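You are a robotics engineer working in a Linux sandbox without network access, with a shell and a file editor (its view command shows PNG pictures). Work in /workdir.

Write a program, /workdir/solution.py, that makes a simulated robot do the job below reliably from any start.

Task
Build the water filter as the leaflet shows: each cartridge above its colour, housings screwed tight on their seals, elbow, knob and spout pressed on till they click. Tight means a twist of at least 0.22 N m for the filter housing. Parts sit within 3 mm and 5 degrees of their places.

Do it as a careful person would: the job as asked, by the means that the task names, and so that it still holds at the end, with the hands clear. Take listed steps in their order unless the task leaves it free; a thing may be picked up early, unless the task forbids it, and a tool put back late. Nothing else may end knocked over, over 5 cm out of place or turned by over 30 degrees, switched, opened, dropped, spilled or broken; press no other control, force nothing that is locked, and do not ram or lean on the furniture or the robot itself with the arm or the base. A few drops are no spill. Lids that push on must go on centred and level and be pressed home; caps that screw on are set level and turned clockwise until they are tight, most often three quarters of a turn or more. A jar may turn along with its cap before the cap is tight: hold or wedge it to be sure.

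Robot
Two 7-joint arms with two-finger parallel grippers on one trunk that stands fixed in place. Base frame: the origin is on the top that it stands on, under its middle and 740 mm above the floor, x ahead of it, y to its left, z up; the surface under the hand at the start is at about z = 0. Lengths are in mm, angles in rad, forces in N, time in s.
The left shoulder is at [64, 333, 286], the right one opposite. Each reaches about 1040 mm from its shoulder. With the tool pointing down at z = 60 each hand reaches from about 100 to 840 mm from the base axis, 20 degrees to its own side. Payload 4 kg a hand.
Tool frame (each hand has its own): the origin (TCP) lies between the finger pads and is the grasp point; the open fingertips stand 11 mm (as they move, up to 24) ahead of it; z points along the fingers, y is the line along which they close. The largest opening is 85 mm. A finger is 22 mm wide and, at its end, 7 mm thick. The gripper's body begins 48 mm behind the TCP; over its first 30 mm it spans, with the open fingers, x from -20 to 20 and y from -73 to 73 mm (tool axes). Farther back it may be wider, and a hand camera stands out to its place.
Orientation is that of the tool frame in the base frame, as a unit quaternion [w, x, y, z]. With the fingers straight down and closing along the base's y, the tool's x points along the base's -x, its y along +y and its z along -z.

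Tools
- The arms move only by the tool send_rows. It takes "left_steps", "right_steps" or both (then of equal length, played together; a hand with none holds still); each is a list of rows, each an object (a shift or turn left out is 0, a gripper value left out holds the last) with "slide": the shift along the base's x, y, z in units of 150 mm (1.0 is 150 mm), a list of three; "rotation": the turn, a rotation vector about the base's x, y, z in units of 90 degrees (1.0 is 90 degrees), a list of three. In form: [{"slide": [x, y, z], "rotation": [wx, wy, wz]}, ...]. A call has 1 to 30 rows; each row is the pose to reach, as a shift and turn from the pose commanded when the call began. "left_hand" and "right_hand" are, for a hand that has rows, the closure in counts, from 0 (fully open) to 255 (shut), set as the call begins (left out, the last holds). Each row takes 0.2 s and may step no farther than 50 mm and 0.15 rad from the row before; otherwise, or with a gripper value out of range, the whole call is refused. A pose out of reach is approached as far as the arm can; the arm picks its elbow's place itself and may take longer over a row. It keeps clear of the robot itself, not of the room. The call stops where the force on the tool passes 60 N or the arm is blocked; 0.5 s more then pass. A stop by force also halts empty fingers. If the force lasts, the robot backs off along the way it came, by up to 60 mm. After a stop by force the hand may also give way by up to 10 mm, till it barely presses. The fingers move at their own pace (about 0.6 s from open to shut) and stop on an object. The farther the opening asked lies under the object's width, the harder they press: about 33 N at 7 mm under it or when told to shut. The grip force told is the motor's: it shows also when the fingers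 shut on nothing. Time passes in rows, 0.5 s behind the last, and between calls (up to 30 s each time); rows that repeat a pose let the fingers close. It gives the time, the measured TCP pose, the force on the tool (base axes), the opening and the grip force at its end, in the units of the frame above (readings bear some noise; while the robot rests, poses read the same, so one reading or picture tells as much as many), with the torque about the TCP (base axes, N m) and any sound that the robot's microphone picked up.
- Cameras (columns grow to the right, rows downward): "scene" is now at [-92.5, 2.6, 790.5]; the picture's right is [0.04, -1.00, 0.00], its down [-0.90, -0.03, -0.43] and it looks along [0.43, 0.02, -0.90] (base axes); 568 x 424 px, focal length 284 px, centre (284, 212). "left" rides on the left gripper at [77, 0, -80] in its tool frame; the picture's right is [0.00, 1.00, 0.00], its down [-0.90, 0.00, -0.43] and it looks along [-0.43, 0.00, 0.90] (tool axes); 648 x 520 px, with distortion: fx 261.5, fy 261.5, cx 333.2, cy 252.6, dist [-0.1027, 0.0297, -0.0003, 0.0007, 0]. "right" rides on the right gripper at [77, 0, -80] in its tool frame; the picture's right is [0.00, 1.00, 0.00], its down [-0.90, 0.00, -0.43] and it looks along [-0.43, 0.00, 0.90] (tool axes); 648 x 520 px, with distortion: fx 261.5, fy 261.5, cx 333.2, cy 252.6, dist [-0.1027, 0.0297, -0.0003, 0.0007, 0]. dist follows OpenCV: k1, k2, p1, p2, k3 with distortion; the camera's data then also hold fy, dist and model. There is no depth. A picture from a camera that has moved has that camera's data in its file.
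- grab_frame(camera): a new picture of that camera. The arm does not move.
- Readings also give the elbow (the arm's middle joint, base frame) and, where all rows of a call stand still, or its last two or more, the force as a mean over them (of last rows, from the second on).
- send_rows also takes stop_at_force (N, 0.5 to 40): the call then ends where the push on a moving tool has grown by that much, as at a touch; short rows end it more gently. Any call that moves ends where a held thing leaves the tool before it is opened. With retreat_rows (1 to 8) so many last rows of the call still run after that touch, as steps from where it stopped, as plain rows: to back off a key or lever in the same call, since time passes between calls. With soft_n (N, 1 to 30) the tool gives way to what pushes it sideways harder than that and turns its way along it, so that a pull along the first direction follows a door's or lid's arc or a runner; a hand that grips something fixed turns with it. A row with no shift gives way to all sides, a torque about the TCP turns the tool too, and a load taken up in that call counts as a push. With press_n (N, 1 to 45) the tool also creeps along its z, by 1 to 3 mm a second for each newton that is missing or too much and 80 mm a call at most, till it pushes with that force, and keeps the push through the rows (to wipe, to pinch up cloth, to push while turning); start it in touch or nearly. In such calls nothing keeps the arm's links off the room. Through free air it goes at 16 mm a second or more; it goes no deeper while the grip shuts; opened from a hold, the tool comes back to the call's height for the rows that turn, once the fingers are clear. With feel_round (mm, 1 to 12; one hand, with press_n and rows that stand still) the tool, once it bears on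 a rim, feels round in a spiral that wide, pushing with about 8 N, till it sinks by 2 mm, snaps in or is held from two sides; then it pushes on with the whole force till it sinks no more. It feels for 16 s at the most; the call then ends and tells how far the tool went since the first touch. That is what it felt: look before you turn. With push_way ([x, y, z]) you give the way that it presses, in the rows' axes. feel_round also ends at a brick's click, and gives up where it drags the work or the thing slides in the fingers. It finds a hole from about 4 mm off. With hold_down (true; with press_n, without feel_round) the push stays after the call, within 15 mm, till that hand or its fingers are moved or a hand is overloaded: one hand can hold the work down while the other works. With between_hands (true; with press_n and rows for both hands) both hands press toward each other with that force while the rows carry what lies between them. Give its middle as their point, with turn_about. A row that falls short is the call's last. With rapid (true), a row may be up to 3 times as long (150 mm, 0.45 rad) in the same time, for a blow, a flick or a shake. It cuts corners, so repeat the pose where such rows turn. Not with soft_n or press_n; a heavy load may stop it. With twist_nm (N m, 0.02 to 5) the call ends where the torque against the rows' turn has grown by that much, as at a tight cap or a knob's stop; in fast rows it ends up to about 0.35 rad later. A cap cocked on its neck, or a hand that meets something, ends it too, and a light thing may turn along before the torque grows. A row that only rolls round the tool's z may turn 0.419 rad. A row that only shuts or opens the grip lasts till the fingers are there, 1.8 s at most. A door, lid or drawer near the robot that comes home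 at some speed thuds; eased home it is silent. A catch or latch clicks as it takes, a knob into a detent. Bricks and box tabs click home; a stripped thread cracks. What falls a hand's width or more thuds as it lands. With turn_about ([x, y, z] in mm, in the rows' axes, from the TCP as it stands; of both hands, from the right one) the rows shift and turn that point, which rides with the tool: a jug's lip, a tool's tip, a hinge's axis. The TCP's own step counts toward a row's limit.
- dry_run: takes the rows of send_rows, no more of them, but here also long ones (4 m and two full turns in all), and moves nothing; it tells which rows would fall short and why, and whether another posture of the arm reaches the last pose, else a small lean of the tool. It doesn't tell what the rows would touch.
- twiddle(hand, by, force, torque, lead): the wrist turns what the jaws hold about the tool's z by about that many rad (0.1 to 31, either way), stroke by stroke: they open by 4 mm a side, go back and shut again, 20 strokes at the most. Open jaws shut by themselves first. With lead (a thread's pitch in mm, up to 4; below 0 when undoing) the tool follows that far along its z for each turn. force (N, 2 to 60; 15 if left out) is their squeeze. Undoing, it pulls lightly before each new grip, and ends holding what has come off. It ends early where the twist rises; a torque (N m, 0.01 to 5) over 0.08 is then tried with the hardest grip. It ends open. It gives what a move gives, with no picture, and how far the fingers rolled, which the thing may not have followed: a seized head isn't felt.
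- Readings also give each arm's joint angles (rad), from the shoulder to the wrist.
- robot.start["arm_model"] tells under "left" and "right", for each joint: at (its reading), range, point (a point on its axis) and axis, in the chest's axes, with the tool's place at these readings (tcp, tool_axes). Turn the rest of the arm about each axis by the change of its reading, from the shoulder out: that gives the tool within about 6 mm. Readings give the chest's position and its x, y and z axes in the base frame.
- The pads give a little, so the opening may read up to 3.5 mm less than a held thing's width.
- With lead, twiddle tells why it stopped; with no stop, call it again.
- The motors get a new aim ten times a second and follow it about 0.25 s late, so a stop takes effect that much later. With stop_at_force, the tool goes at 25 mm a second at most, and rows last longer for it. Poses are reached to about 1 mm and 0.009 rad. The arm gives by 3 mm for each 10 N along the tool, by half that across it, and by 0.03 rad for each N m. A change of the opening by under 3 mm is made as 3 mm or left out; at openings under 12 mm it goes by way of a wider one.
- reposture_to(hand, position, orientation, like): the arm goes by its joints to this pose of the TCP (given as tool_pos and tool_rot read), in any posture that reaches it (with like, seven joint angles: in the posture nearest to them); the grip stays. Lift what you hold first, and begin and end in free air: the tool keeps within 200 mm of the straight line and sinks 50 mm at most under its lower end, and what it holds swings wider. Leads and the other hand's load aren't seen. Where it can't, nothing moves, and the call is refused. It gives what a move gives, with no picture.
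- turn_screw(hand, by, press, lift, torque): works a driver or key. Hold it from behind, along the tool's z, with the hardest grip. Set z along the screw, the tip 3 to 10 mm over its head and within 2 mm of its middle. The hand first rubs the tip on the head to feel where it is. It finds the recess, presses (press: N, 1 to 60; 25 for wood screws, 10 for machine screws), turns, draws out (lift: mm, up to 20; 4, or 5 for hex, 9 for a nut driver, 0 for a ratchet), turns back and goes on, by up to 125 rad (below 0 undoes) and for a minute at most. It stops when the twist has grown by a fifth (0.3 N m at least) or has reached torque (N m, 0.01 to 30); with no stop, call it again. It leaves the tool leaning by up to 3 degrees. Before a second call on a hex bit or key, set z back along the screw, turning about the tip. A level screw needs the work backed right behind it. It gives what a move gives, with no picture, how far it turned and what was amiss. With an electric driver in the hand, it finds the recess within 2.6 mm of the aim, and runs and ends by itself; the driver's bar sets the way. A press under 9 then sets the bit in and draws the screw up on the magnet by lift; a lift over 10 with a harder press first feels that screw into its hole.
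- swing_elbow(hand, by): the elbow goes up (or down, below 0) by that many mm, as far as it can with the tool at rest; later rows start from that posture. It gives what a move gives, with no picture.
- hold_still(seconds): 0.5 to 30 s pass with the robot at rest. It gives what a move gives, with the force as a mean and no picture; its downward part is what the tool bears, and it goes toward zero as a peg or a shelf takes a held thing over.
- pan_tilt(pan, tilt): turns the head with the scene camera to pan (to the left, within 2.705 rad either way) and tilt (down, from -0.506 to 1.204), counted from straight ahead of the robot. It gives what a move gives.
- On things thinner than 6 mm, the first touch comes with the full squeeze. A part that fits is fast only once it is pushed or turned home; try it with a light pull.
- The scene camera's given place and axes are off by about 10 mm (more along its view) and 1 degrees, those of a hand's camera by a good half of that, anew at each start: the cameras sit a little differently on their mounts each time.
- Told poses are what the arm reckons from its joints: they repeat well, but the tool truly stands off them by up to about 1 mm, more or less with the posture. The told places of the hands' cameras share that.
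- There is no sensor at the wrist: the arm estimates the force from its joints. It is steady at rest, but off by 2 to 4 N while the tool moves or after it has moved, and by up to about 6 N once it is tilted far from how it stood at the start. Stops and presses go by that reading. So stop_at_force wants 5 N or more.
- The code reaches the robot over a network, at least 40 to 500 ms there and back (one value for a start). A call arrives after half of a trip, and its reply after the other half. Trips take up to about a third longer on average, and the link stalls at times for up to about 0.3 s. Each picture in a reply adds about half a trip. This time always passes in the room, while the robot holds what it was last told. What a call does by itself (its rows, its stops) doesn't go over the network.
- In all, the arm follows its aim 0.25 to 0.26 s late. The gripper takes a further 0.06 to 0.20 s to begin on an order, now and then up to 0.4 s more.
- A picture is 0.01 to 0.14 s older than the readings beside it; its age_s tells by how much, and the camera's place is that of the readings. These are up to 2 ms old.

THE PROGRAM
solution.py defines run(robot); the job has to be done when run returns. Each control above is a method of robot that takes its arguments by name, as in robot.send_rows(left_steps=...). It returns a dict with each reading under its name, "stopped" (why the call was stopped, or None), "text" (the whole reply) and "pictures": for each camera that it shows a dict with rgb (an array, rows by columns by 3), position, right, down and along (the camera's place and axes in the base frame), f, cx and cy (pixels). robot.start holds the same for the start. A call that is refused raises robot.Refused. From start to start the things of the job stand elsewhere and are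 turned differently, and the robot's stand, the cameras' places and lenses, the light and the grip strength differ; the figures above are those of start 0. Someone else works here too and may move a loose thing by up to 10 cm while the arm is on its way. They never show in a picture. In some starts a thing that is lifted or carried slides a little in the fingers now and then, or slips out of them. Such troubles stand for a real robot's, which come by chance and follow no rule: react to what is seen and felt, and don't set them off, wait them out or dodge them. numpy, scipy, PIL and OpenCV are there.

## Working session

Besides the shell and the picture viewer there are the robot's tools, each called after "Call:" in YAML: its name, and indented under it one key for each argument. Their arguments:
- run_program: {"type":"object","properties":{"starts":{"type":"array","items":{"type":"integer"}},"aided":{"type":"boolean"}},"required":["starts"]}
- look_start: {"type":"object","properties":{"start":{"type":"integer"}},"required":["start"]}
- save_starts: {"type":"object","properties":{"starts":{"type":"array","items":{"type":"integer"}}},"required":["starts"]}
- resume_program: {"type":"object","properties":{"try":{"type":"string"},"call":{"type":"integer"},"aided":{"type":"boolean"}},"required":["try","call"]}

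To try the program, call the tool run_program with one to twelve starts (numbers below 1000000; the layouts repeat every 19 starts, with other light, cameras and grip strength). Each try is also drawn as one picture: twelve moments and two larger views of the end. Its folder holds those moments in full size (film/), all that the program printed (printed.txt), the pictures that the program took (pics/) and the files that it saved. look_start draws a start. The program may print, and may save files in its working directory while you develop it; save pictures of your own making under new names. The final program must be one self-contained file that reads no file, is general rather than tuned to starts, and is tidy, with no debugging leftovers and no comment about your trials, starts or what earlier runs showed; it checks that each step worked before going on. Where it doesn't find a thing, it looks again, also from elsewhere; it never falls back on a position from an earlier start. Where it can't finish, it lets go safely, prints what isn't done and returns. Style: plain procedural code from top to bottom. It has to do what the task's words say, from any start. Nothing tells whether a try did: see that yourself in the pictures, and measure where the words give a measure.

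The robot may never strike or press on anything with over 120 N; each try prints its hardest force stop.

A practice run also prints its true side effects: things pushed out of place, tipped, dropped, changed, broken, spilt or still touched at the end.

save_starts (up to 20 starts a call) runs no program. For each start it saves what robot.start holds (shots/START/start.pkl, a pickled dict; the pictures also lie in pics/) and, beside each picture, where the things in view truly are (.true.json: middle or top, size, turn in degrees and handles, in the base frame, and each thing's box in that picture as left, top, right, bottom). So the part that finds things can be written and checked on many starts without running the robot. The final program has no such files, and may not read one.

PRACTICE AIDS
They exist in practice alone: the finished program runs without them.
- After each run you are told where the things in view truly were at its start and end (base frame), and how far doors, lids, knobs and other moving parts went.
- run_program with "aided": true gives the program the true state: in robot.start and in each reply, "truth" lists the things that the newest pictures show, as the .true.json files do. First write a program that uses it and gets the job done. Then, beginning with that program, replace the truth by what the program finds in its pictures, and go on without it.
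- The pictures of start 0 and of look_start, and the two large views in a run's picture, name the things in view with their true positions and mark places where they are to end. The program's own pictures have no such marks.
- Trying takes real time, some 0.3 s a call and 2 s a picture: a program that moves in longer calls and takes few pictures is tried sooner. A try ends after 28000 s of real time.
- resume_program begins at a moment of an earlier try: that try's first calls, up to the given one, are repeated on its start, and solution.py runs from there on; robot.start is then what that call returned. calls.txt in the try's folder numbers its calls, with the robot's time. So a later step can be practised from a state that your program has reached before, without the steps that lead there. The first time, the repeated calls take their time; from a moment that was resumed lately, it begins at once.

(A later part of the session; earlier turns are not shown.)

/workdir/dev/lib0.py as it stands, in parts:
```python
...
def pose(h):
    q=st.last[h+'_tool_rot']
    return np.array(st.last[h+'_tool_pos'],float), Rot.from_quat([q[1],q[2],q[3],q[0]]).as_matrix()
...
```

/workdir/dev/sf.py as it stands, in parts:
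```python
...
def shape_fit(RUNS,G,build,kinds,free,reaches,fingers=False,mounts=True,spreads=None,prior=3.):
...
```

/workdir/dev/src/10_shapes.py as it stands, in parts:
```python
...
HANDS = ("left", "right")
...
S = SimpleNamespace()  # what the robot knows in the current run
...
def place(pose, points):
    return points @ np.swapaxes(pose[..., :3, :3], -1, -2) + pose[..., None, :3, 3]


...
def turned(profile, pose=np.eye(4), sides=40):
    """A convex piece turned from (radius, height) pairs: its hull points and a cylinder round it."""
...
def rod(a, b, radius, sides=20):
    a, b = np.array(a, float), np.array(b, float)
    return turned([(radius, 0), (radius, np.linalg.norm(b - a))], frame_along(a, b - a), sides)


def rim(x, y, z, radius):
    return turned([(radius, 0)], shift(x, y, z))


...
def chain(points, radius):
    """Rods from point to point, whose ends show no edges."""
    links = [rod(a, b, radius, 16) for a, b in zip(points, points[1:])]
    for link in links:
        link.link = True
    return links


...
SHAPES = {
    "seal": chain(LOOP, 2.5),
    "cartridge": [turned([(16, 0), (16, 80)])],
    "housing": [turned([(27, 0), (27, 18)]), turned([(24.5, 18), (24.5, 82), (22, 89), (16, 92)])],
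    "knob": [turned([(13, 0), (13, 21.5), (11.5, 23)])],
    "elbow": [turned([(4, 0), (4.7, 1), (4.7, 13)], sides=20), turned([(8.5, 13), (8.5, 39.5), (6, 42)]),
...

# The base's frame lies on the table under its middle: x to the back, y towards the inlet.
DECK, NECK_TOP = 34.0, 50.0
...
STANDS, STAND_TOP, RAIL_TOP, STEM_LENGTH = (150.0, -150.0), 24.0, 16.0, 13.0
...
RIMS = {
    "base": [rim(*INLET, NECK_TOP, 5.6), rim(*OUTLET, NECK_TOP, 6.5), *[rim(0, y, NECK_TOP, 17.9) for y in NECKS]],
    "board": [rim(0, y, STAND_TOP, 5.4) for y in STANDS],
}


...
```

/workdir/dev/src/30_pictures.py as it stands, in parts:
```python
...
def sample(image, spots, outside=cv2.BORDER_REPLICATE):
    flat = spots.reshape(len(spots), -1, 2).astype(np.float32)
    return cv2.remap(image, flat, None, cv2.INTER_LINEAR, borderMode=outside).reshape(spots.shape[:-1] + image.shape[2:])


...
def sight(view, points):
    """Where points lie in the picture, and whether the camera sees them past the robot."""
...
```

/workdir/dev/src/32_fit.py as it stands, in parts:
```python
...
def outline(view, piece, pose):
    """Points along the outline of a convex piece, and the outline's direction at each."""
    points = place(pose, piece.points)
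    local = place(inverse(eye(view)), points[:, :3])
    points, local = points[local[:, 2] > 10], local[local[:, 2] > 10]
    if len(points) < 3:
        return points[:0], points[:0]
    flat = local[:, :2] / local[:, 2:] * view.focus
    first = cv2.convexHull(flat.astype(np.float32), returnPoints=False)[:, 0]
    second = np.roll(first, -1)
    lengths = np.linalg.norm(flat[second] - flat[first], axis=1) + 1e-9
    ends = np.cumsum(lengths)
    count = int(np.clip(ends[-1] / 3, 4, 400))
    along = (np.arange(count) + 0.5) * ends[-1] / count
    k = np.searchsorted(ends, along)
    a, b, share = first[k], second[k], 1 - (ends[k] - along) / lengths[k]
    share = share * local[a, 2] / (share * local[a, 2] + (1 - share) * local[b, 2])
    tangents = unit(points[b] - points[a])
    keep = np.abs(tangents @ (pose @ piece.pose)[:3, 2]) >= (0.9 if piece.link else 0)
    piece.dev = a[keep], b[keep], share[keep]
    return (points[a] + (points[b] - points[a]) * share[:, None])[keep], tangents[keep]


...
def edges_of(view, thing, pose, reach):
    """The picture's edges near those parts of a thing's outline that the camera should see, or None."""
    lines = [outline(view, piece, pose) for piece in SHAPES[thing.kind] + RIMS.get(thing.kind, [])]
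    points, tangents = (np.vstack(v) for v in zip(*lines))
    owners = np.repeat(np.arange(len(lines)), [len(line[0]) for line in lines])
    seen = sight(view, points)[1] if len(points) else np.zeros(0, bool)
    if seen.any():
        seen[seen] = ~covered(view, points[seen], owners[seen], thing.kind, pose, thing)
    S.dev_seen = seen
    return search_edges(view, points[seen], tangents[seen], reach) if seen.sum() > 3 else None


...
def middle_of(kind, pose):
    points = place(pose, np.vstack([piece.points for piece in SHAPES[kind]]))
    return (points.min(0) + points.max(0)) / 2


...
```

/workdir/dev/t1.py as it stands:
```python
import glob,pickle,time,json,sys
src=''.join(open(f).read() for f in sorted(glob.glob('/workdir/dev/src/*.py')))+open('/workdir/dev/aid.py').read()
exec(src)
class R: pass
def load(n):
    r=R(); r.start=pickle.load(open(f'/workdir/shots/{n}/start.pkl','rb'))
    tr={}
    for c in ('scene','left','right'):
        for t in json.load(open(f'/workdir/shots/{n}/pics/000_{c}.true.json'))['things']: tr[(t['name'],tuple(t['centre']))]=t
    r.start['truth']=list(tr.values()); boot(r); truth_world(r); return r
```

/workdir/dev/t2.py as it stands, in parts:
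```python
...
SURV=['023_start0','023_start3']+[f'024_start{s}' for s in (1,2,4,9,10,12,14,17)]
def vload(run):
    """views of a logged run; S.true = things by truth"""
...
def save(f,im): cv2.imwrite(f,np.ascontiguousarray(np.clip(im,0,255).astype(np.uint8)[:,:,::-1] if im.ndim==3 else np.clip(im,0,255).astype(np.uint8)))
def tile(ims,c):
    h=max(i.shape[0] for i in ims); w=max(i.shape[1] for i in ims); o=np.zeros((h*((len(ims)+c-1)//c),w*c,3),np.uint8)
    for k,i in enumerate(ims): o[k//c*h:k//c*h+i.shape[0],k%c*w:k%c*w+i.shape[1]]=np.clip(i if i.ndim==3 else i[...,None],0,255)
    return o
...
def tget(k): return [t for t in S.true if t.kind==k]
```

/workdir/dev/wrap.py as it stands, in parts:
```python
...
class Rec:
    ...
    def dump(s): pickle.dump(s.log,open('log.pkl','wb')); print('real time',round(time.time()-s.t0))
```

View /tmp/o.png

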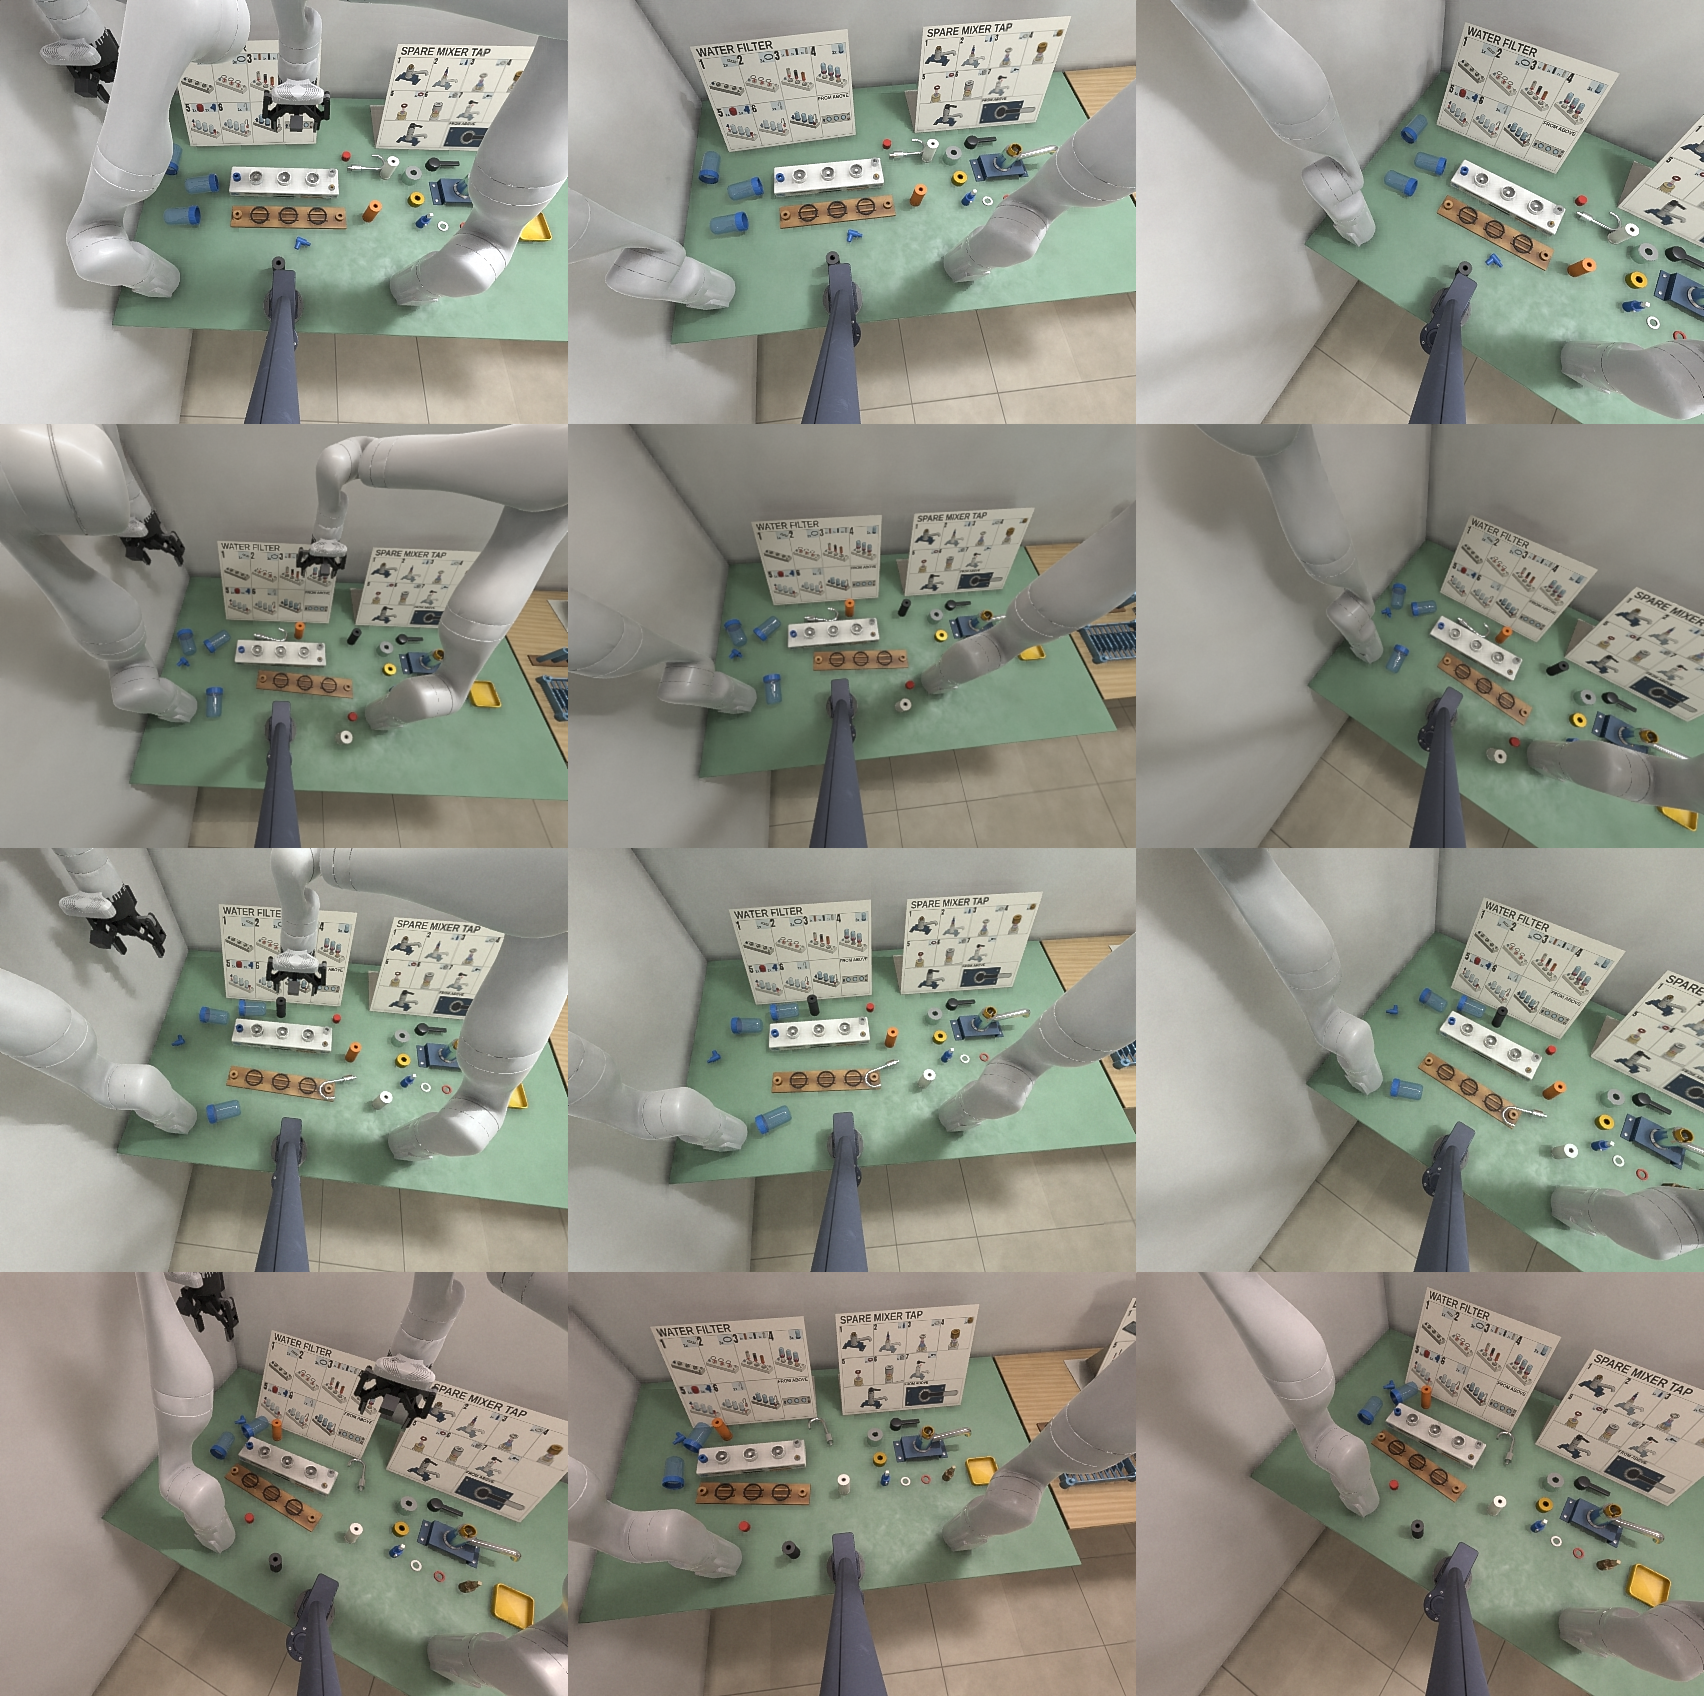

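```bash
cd /workdir; cat > dev/sf3.py <<'E'
exec(open('/workdir/dev/sf.py').read())
G=dict(sr=24.,st=2.5,cr=16.,ch=80.,chole=6.,h0=27.,hz0=18.,h1=24.5,hz1=82.,h2=22.,hz2=89.,h3=16.,hz3=92.,k0=13.,kz=21.5,k1=11.5,kz1=23.,
 e0=4.7,ez0=13.,e1=8.5,ez1=39.5,e2=6.,ez2=42.,eb=6.4,ebz=32.5,ebx=26.,p0=4.7,pz0=13.,p1=11.,pz1=43.,pr=4.3,pR=25.5,pz=97.,pend=87.)
def build(G):
    g=SimpleNamespace(**G)
    HOOK=[(g.pR-g.pR*np.cos(a),0,g.pz+g.pR*np.sin(a)) for a in np.linspace(0,np.pi,9)]
    LOOP=[(g.sr*np.cos(a),g.sr*np.sin(a),g.st) for a in np.linspace(0,2*np.pi,25)]
    SHAPES.update(seal=chain(LOOP,g.st),cartridge=[turned([(g.cr,0),(g.cr,g.ch)])],
      housing=[turned([(g.h0,0),(g.h0,g.hz0)]),turned([(g.h1,g.hz0),(g.h1,g.hz1),(g.h2,g.hz2),(g.h3,g.hz3)])],
      knob=[turned([(g.k0,0),(g.k0,g.kz),(g.k1,g.kz1)])],
      elbow=[turned([(g.e0-.7,0),(g.e0,1),(g.e0,g.ez0)],sides=20),turned([(g.e1,g.ez0),(g.e1,g.ez1),(g.e2,g.ez2)]),rod((0,0,g.ebz),(g.ebx,0,g.ebz),g.eb)],
      spout=[turned([(g.p0-.7,0),(g.p0,1),(g.p0,g.pz0)],sides=20),turned([(g.p1,g.pz0),(g.p1,g.pz1)]),*chain([(0,0,g.pz1),*HOOK,(2*g.pR,0,g.pend)],g.pr)])
    RIMS['cartridge']=[rim(0,0,g.ch,g.chole)]
build(G)
_,_,M=pickle.load(open('/workdir/dev/sf2.pkl','rb'))
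RUNS=[]
for run in SURV:
    V=vload(run); V=[v for v in V[3:] if v.camera in HANDS]
    S.mounts=M[run] if run in M else None
    for t in S.true: t.true=t.pose.copy()
    RUNS.append(SimpleNamespace(name=run,V=V,mounts=S.mounts,things=S.true,raw=S.raw))
    S.things=S.true
    for t in S.true:
        if t.kind in('base','board'): t.pose,_=fit(V,t,t.pose,[2,2,1e-3,1e-3,1e-3,2],(3,2,2))
    out=[]
    for t in S.true:
        if t.kind in('elbow','spout','housing'):
            t.pose,sh=fit(V,t,t.pose,[10,10,1,2,2,20]); out.append((t.kind[0],round(sh,2),round(t.pose[2,3],1),np.round(t.pose[2,:3],2).tolist()))
    print(run,out,flush=True)
def spreads(t): return np.array([3,3,.02,.02,.02,.02]) if t.kind in('seal','cartridge','knob') else np.array([3,3,.02,1,1,3])
pickle.dump({R_.name:[(t.name,t.pose) for t in R_.things] for R_ in RUNS},open('/tmp/poses.pkl','wb'))
for R_ in RUNS:
    R_.things=[t for t in R_.things if not(t.kind=='spout' and R_.name in('024_start4','024_start17'))]
shape_fit(RUNS,G,build,('seal','cartridge','knob','housing','elbow','spout'),list(G),(3,2,2,2),mounts=False,spreads=spreads,prior=1.)
pickle.dump((G,{R_.name:[(t.name,t.pose) for t in R_.things] for R_ in RUNS}),open('/workdir/dev/sf3.pkl','wb'))
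E
time python dev/sf3.py
```

```text
023_start0 [('h', np.float32(0.87), np.float64(27.8), [-0.0, 1.0, -0.03]), ('h', np.float32(0.89), np.float64(29.1), [-0.0, 1.0, -0.04]), ('h', np.float32(0.92), np.float64(28.2), [0.0, 1.0, -0.02]), ('e', np.float32(0.88), np.float64(9.8), [-0.0, 1.0, 0.0]), ('s', np.float32(0.6), np.float64(13.6), [-0.01, 1.0, -0.05])]
023_start3 [('h', np.float32(0.94), np.float64(27.6), [-0.0, 1.0, -0.02]), ('h', np.float32(0.98), np.float64(27.7), [-0.0, 1.0, -0.03]), ('h', np.float32(0.94), np.float64(28.4), [-0.0, 1.0, -0.03]), ('e', np.float32(0.91), np.float64(9.5), [-0.03, 1.0, -0.0]), ('s', np.float32(0.65), np.float64(17.0), [-0.05, 0.99, -0.09])]
024_start1 [('h', np.float32(0.9), np.float64(28.4), [-0.01, 1.0, -0.03]), ('h', np.float32(0.88), np.float64(27.6), [0.0, 1.0, -0.03]), ('h', np.float32(0.9), np.float64(28.3), [0.01, 1.0, -0.03]), ('e', np.float32(0.91), np.float64(10.4), [-0.06, 1.0, -0.03]), ('s', np.float32(0.54), np.float64(12.8), [0.05, 1.0, -0.08])]
024_start2 [('h', np.float32(0.87), np.float64(27.1), [-0.0, 1.0, -0.02]), ('h', np.float32(0.92), np.float64(28.2), [0.0, 1.0, -0.02]), ('h', np.float32(0.87), np.float64(28.2), [0.01, 1.0, -0.03]), ('e', np.float32(0.91), np.float64(10.3), [-0.03, 1.0, -0.01]), ('s', np.float32(0.7), np.float64(15.0), [-0.02, 1.0, -0.07])]
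024_start4 [('h', np.float32(0.95), np.float64(27.3), [-0.0, 1.0, -0.03]), ('h', np.float32(0.97), np.float64(26.2), [-0.0, 1.0, -0.02]), ('h', np.float32(0.92), np.float64(27.5), [0.0, 1.0, -0.02]), ('e', np.float32(0.86), np.float64(9.8), [-0.01, 1.0, -0.02]), ('s', np.float32(0.17), np.float64(14.1), [-0.01, 1.0, -0.07])]
024_start9 [('h', np.float32(0.79), np.float64(27.9), [0.0, 1.0, -0.02]), ('h', np.float32(0.92), np.float64(27.6), [0.0, 1.0, -0.02]), ('h', np.float32(0.91), np.float64(28.0), [0.0, 1.0, -0.03]), ('e', np.float32(0.87), np.float64(9.9), [-0.03, 1.0, -0.02]), ('s', np.float32(0.61), np.float64(15.2), [-0.04, 0.99, -0.09])]
024_start10 [('h', np.float32(0.91), np.float64(27.9), [-0.01, 1.0, -0.02]), ('h', np.float32(0.9), np.float64(28.4), [-0.0, 1.0, -0.03]), ('h', np.float32(0.94), np.float64(28.1), [0.0, 1.0, -0.02]), ('e', np.float32(0.9), np.float64(10.0), [-0.02, 1.0, -0.03]), ('s', np.float32(0.71), np.float64(13.8), [0.01, 1.0, -0.07])]
024_start12 [('h', np.float32(0.87), np.float64(28.2), [0.0, 1.0, -0.02]), ('h', np.float32(0.91), np.float64(28.3), [0.0, 1.0, -0.03]), ('h', np.float32(0.9), np.float64(28.3), [-0.01, 1.0, -0.03]), ('e', np.float32(0.89), np.float64(10.4), [-0.02, 1.0, -0.02]), ('s', np.float32(0.7), np.float64(14.6), [-0.04, 1.0, -0.07])]
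024_start14 [('h', np.float32(0.89), np.float64(27.1), [0.0, 1.0, -0.02]), ('h', np.float32(0.82), np.float64(27.5), [0.0, 1.0, -0.03]), ('h', np.float32(0.86), np.float64(28.0), [-0.0, 1.0, -0.03]), ('e', np.float32(0.86), np.float64(8.6), [-0.01, 1.0, -0.0]), ('s', np.float32(0.61), np.float64(13.3), [-0.01, 1.0, -0.07])]
024_start17 [('h', np.float32(0.75), np.float64(28.0), [0.01, 1.0, -0.02]), ('h', np.float32(0.68), np.float64(29.9), [0.0, 1.0, -0.02]), ('e', np.float32(0.8), np.float64(9.4), [-0.01, 1.0, -0.0]), ('s', np.float32(0.11), np.float64(13.1), [-0.0, 1.0, -0.06]), ('h', np.float32(0.79), np.float64(26.3), [-0.01, 1.0, -0.02])]
3 {'knob': 0.424, 'seal': 0.758, 'elbow': 0.335, 'spout': 0.864, 'housing': 0.336, 'cartridge': 0.564} {'sr': 24.6, 'st': 2.7, 'cr': 16.4, 'ch': 80.1, 'chole': 5.7, 'h0': 27.1, 'hz0': 17.6, 'h1': 24.6, 'hz1': 81.2, 'h2': 21.9, 'hz2': 88.8, 'h3': 17.8, 'hz3': 91.4, 'k0': 13.0, 'kz': 21.8, 'k1': 11.8, 'kz1': 22.8, 'e0': 4.7, 'ez0': 13.3, 'e1': 8.6, 'ez1': 39.6, 'e2': 6.7, 'ez2': 41.3, 'eb': 6.5, 'ebz': 31.9, 'ebx': 25.7, 'p0': 4.1, 'pz0': 13.0, 'p1': 10.7, 'pz1': 41.9, 'pr': 3.5, 'pR': 25.7, 'pz': 97.4, 'pend': 87.0}
2 {'knob': 0.301, 'seal': 0.414, 'elbow': 0.293, 'spout': 0.521, 'housing': 0.307, 'cartridge': 0.353} {'sr': 24.8, 'st': 2.8, 'cr': 16.5, 'ch': 80.2, 'chole': 5.7, 'h0': 27.2, 'hz0': 17.5, 'h1': 24.7, 'hz1': 80.9, 'h2': 22.0, 'hz2': 88.5, 'h3': 18.2, 'hz3': 91.3, 'k0': 13.0, 'kz': 21.9, 'k1': 11.5, 'kz1': 22.9, 'e0': 4.7, 'ez0': 13.4, 'e1': 8.6, 'ez1': 39.6, 'e2': 6.8, 'ez2': 41.2, 'eb': 6.5, 'ebz': 31.8, 'ebx': 25.6, 'p0': 3.9, 'pz0': 12.9, 'p1': 10.7, 'pz1': 41.3, 'pr': 3.2, 'pR': 25.8, 'pz': 97.6, 'pend': 87.0}
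2 {'knob': 0.297, 'seal': 0.317, 'elbow': 0.291, 'spout': 0.515, 'housing': 0.303, 'cartridge': 0.338} {'sr': 24.8, 'st': 2.9, 'cr': 16.5, 'ch': 80.2, 'chole': 5.6, 'h0': 27.2, 'hz0': 17.5, 'h1': 24.7, 'hz1': 80.6, 'h2': 22.2, 'hz2': 88.2, 'h3': 18.4, 'hz3': 91.3, 'k0': 13.0, 'kz': 21.8, 'k1': 11.3, 'kz1': 22.8, 'e0': 4.7, 'ez0': 13.4, 'e1': 8.6, 'ez1': 39.5, 'e2': 6.9, 'ez2': 41.2, 'eb': 6.5, 'ebz': 31.7, 'ebx': 25.6, 'p0': 3.8, 'pz0': 12.8, 'p1': 10.7, 'pz1': 40.9, 'pr': 3.1, 'pR': 25.8, 'pz': 97.8, 'pend': 87.0}
2 {'knob': 0.295, 'seal': 0.298, 'elbow': 0.282, 'spout': 0.513, 'housing': 0.302, 'cartridge': 0.336} {'sr': 24.9, 'st': 2.9, 'cr': 16.6, 'ch': 80.2, 'chole': 5.6, 'h0': 27.2, 'hz0': 17.4, 'h1': 24.7, 'hz1': 80.4, 'h2': 22.5, 'hz2': 87.8, 'h3': 18.5, 'hz3': 91.3, 'k0': 13.1, 'kz': 21.8, 'k1': 11.5, 'kz1': 23.0, 'e0': 4.7, 'ez0': 13.5, 'e1': 8.7, 'ez1': 39.5, 'e2': 6.9, 'ez2': 41.1, 'eb': 6.5, 'ebz': 31.7, 'ebx': 25.6, 'p0': 3.8, 'pz0': 12.7, 'p1': 10.7, 'pz1': 40.6, 'pr': 3.0, 'pR': 25.8, 'pz': 97.9, 'pend': 87.0}
real	2m58.294s
user	2m54.204s
sys	0m6.631s
```

```bash
cd /workdir; ls runs/018*/pics runs/019*/pics runs/020*/pics | grep png | tr '\n' ' '; cat > /tmp/a.py <<'E'
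exec(open('/workdir/dev/t2.py').read())
G,P=pickle.load(open('/workdir/dev/sf3.pkl','rb')); _,_,M=pickle.load(open('/workdir/dev/sf2.pkl','rb'))
ims=[]
for run in ['023_start0','024_start2','024_start10','024_start17','024_start12']:
    V=vload(run); S.mounts=M[run]
    pose=[p for n,p in P[run] if 'spout' in n] or [tget('spout')[0].pose]
    c=middle_of('spout',pose[0]); L=[]
    for v in V[3:]:
        if v.camera in HANDS:
            sp,ok=sight(v,c[None])
            if ok[0]: L.append((np.linalg.norm(eye(v)[:3,3]-c),v,sp[0]))
    L.sort(key=lambda x:x[0])
    for d,v,sp in L[:4]:
        ims.append(cv2.resize(cv2.getRectSubPix(v.rgb,(120,120),tuple(map(float,sp))),None,fx=3,fy=3,interpolation=cv2.INTER_CUBIC))
save('/tmp/o.png',tile(ims,4))
E
python /tmp/a.py
```

```text
215_right.png 216_right.png 223_right.png 227_right.png 229_right.png 231_right.png 233_right.png 235_right.png 237_right.png 240_right.png 245_right.png 253_right.png 256_right.png 259_right.png 262_right.png 270_right.png 273_right.png 275_right.png 277_right.png 279_right.png 282_right.png 284_right.png 287_right.png 291_right.png 294_right.png 298_right.png 288_right.png 297_right.png 303_right.png 306_right.png 309_right.png 316_right.png 321_right.png 323_right.png 325_right.png 327_right.png 329_right.png 331_right.png 333_right.png 336_right.png 343_right.png 345_right.png 347_right.png 338_right.png 342_right.png 344_right.png 346_right.png 348_right.png 352_right.png 
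```

View /tmp/o.png

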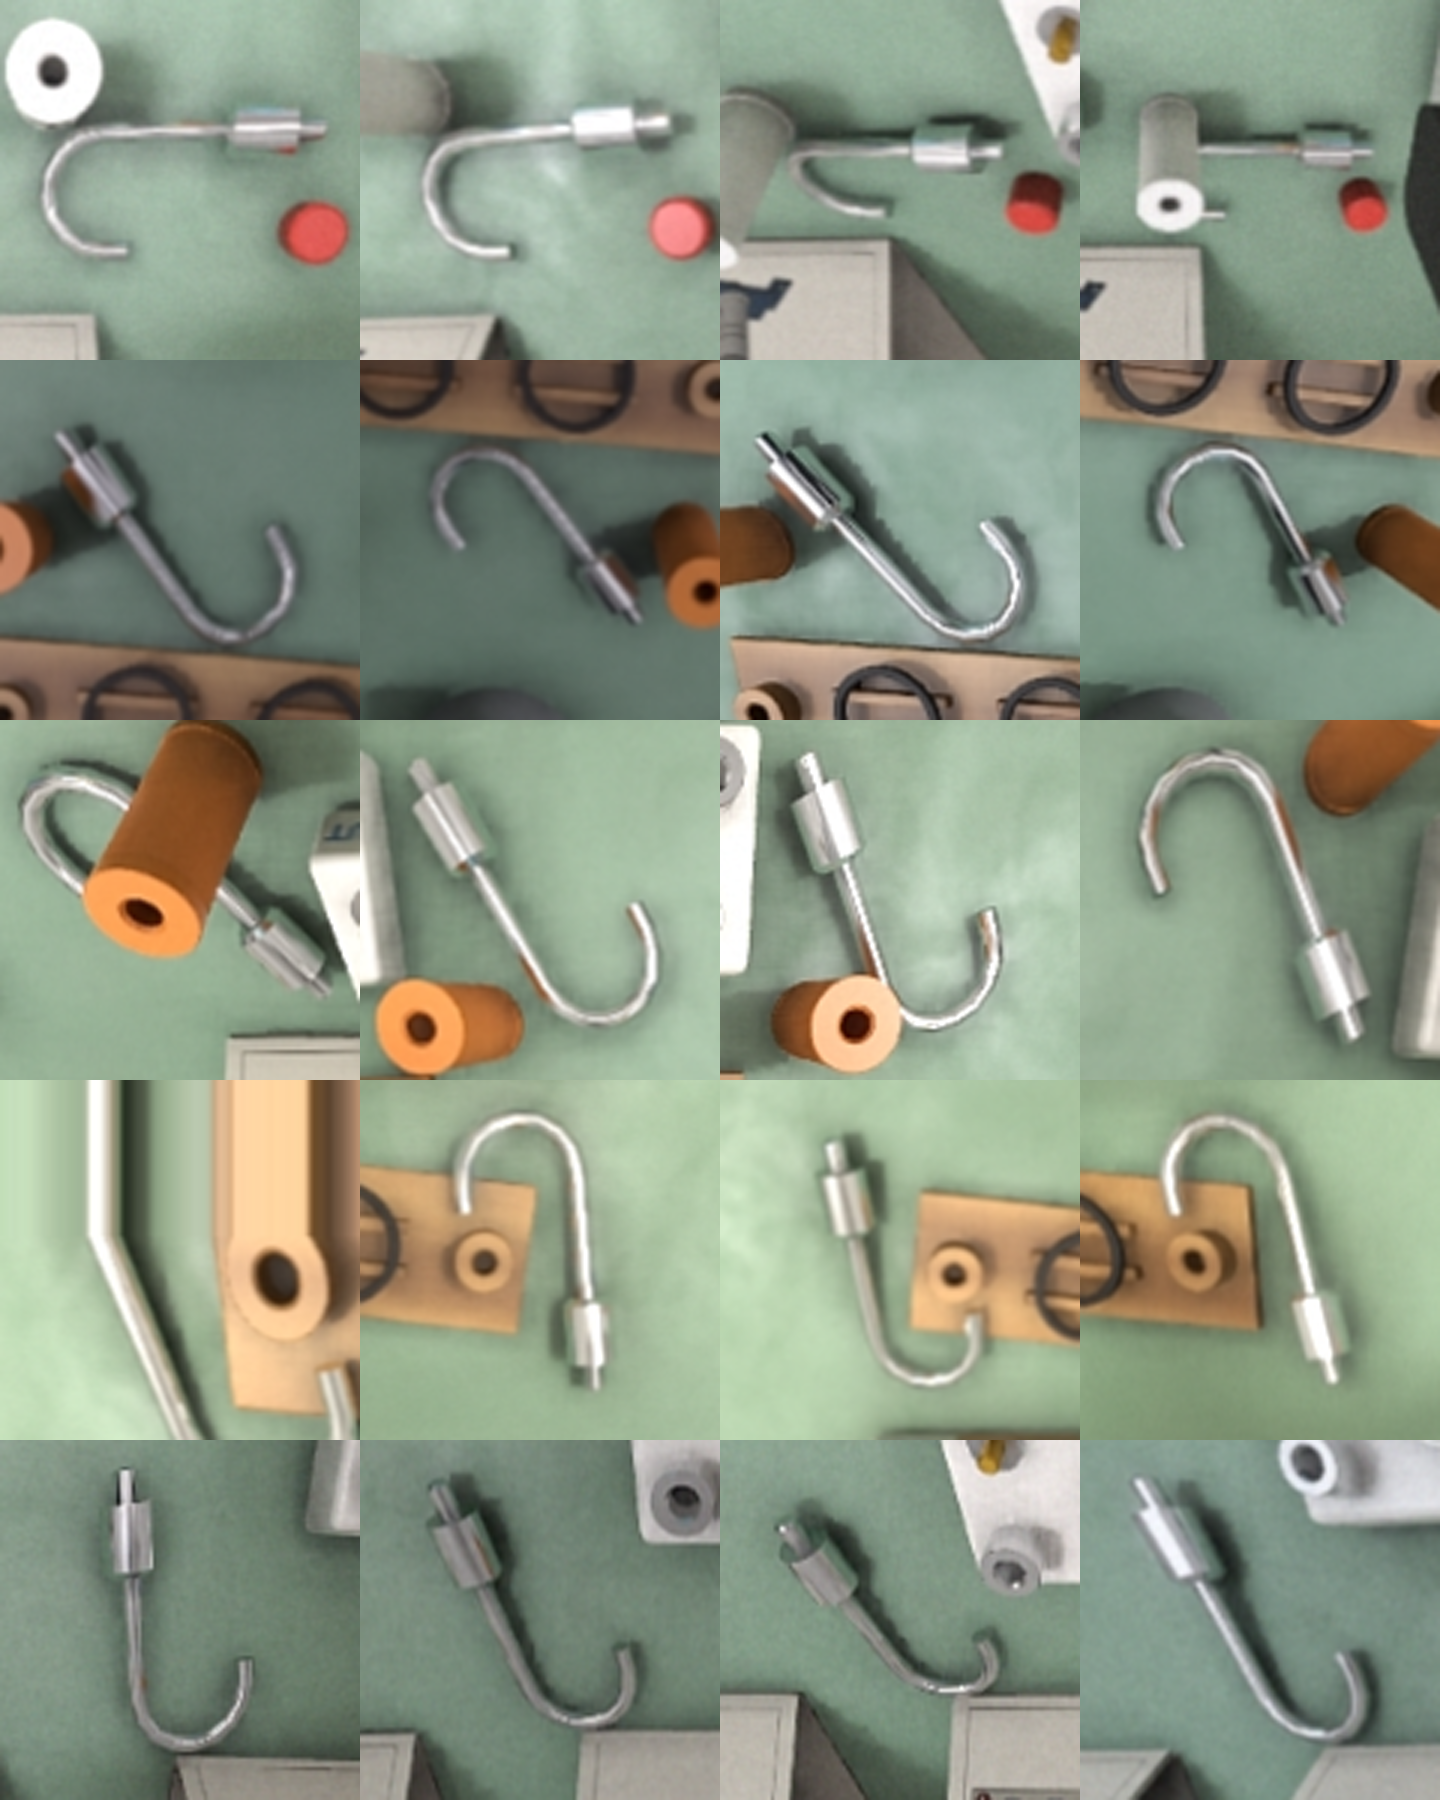

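```bash
cd /workdir; python - <<'E'
import re
p='dev/src/10_shapes.py'; s=open(p).read()
a=s.index('HOOK = '); b=s.index('# The base\'s frame')
s=s[:a]+'''HOOK = [(25.8 - 25.8 * np.cos(a), 0, 98.3 + 25.8 * np.sin(a)) for a in np.linspace(0, np.pi, 9)]
LOOP = [(25 * np.cos(a), 25 * np.sin(a), 2.7) for a in np.linspace(0, 2 * np.pi, 21)]
SHAPES = {
    "seal": chain(LOOP, 2.8),
    "cartridge": [turned([(16.5, 0), (16.5, 80)])],
    "housing": [turned([(27.2, 0), (27.2, 17.5)]), turned([(24.7, 17.5), (24.7, 80.5), (22.5, 87.8), (18.5, 91.5)])],
    "knob": [turned([(13.1, 0), (13.1, 21.8), (11.5, 23)])],
    "elbow": [turned([(4, 0), (4.7, 1), (4.7, 13.4)], sides=20), turned([(8.6, 13.4), (8.6, 39.5), (6.9, 41.3)]),
              rod((0, 0, 31.8), (25.7, 0, 31.8), 6.5)],
    "spout": [turned([(3.6, 0), (4.2, 1), (4.2, 13)], sides=20), turned([(11, 13), (11, 41.5)]),
              *chain([(0, 0, 41.5), *HOOK, (51.6, 0, 87)], 3.5)],
}

'''+s[b:]
s=s.replace('''    "board": [rim(0, y, STAND_TOP, 5.4) for y in STANDS],
''','''    "board": [rim(0, y, STAND_TOP, 5.4) for y in STANDS],
    "cartridge": [rim(0, 0, z, 5.6) for z in (0, 80)],
''')
open(p,'w').write(s)
p='dev/src/32_fit.py'; s=open(p).read()
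s=s.replace("    piece.dev = a[keep], b[keep], share[keep]\n","").replace("    S.dev_seen = seen\n","")
open(p,'w').write(s)
E
cat >> dev/t2.py <<'E'
def cload(run):
    """views with calibrated mounts and fitted poses"""
    V=vload(run); M=pickle.load(open('/workdir/dev/sf2.pkl','rb'))[2]; P=pickle.load(open('/workdir/dev/sf3.pkl','rb'))[1][run]
    S.mounts=M[run]; S.mounts.setdefault('scene',np.zeros(6))
    for t in S.true:
        c=[p for n,p in P if n==t.name and np.linalg.norm(p[:3,3]-t.pose[:3,3])<20]
        if c: t.pose=c[0]
    S.things=S.true; S.base=tget('base')[0]; S.board=tget('board')[0]
    return V
E
cat > /tmp/a.py <<'E'
exec(open('/workdir/dev/t2.py').read())
from collections import defaultdict
C=defaultdict(list); ims=[]
for run in SURV:
    V=cload(run)
    for t in S.true:
        pts={'cartridge':{'top':[(11,0,80),(-11,0,80),(0,11,80)],'side':[(0,0,20),(0,0,40)]},'housing':{'collar':[(0,0,9)],'body':[(0,0,40),(0,0,60),(10,0,60)]},'knob':{'':[(0,0,20),(0,0,10)]},'elbow':{'':[(0,0,25),(15,0,32)]},
          'spout':{'':[(0,0,28),(0,0,70),(26,0,124)]},'seal':{'':[(25,0,3),(-25,0,3)]},'base':{'':[(30,40,34),(-30,-40,34),(30,120,34)]},'board':{'':[(20,42,8),(-20,-42,8),(22,125,8)]}}[t.kind]
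        for k,p in pts.items():
            for v in V[1:]:
                if v.camera=='scene': continue
                sp,ok=sight(v,place(t.pose,np.array(p,float)))
                if ok.any(): C[t.name+' '+k].append(sample(v.colour,sp[ok][None])[0])
    for v in V[3:]:
        if v.camera in HANDS and abs(v.tool[2,2])<0.93:
            y,z=np.meshgrid(np.arange(170,-170,-.5),np.arange(36,0,-.5)); P=place(S.base.pose,np.dstack([y*0-44.3,y,z])); sp,ok=sight(v,P)
            ims.append(sample(v.rgb,sp)*ok[...,None])
for k,c in sorted(C.items()):
    c=np.vstack(c); print(f'{k:28s}',len(c),*[np.percentile(c[:,i],[5,25,50,75,95]) for i in range(3)])
save('/tmp/o.png',tile(ims,2))
E
python /tmp/a.py
```

```text
carbon cartridge side        187 [-1.49 -1.4  -1.32 -1.23 -0.53] [0.08 0.11 0.12 0.15 0.17] [0.06 0.08 0.11 0.13 0.15]
carbon cartridge top         252 [-1.   -0.83 -0.61 -0.43  0.05] [0.14 0.15 0.16 0.17 0.18] [0.12 0.13 0.15 0.16 0.17]
filter base                  423 [0.18 0.35 0.44 0.53 0.66] [0.12 0.16 0.17 0.18 0.19] [0.1  0.12 0.13 0.14 0.2 ]
filter housing body          782 [-0.4  -0.26 -0.2  -0.13 -0.  ] [-0.1  -0.07 -0.06 -0.04  0.  ] [0.23 0.25 0.26 0.27 0.31]
filter housing collar        260 [-0.58 -0.42 -0.32 -0.23 -0.08] [-0.31 -0.22 -0.11 -0.05 -0.01] [0.15 0.22 0.51 0.58 0.62]
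housing seal                 646 [-1.18 -1.02 -0.87 -0.73 -0.58] [0.17 0.24 0.27 0.3  0.35] [-0.07  0.    0.04  0.08  0.14]
inlet elbow                  178 [-0.59 -0.46 -0.39 -0.27 -0.09] [-0.38 -0.34 -0.29 -0.21 -0.1 ] [0.49 0.56 0.6  0.62 0.65]
mineral cartridge side       206 [-0.84 -0.69 -0.61 -0.51 -0.03] [0.47 0.64 0.66 0.68 0.7 ] [-0.61 -0.58 -0.55 -0.52 -0.29]
mineral cartridge top        264 [-0.22 -0.08  0.02  0.1   0.24] [0.27 0.49 0.55 0.63 0.68] [-0.56 -0.48 -0.38 -0.28 -0.09]
seal board                   330 [-0.44 -0.28 -0.15  0.01  0.12] [0.35 0.37 0.41 0.43 0.47] [-0.27 -0.23 -0.17 -0.1  -0.05]
sediment cartridge side      155 [-0.29 -0.11 -0.03  0.05  0.4 ] [0.13 0.14 0.16 0.17 0.18] [0.02 0.04 0.05 0.08 0.13]
sediment cartridge top       192 [0.18 0.3  0.42 0.54 0.61] [0.12 0.14 0.16 0.18 0.19] [0.09 0.11 0.12 0.19 0.2 ]
swivel spout                 297 [-0.42 -0.05  0.07  0.2   0.34] [0.02 0.14 0.16 0.17 0.29] [-0.05  0.08  0.11  0.13  0.15]
valve knob                   181 [-1.07 -0.84 -0.63 -0.33 -0.02] [0.44 0.8  1.   1.07 1.16] [-0.02  0.03  0.06  0.09  0.13]
```

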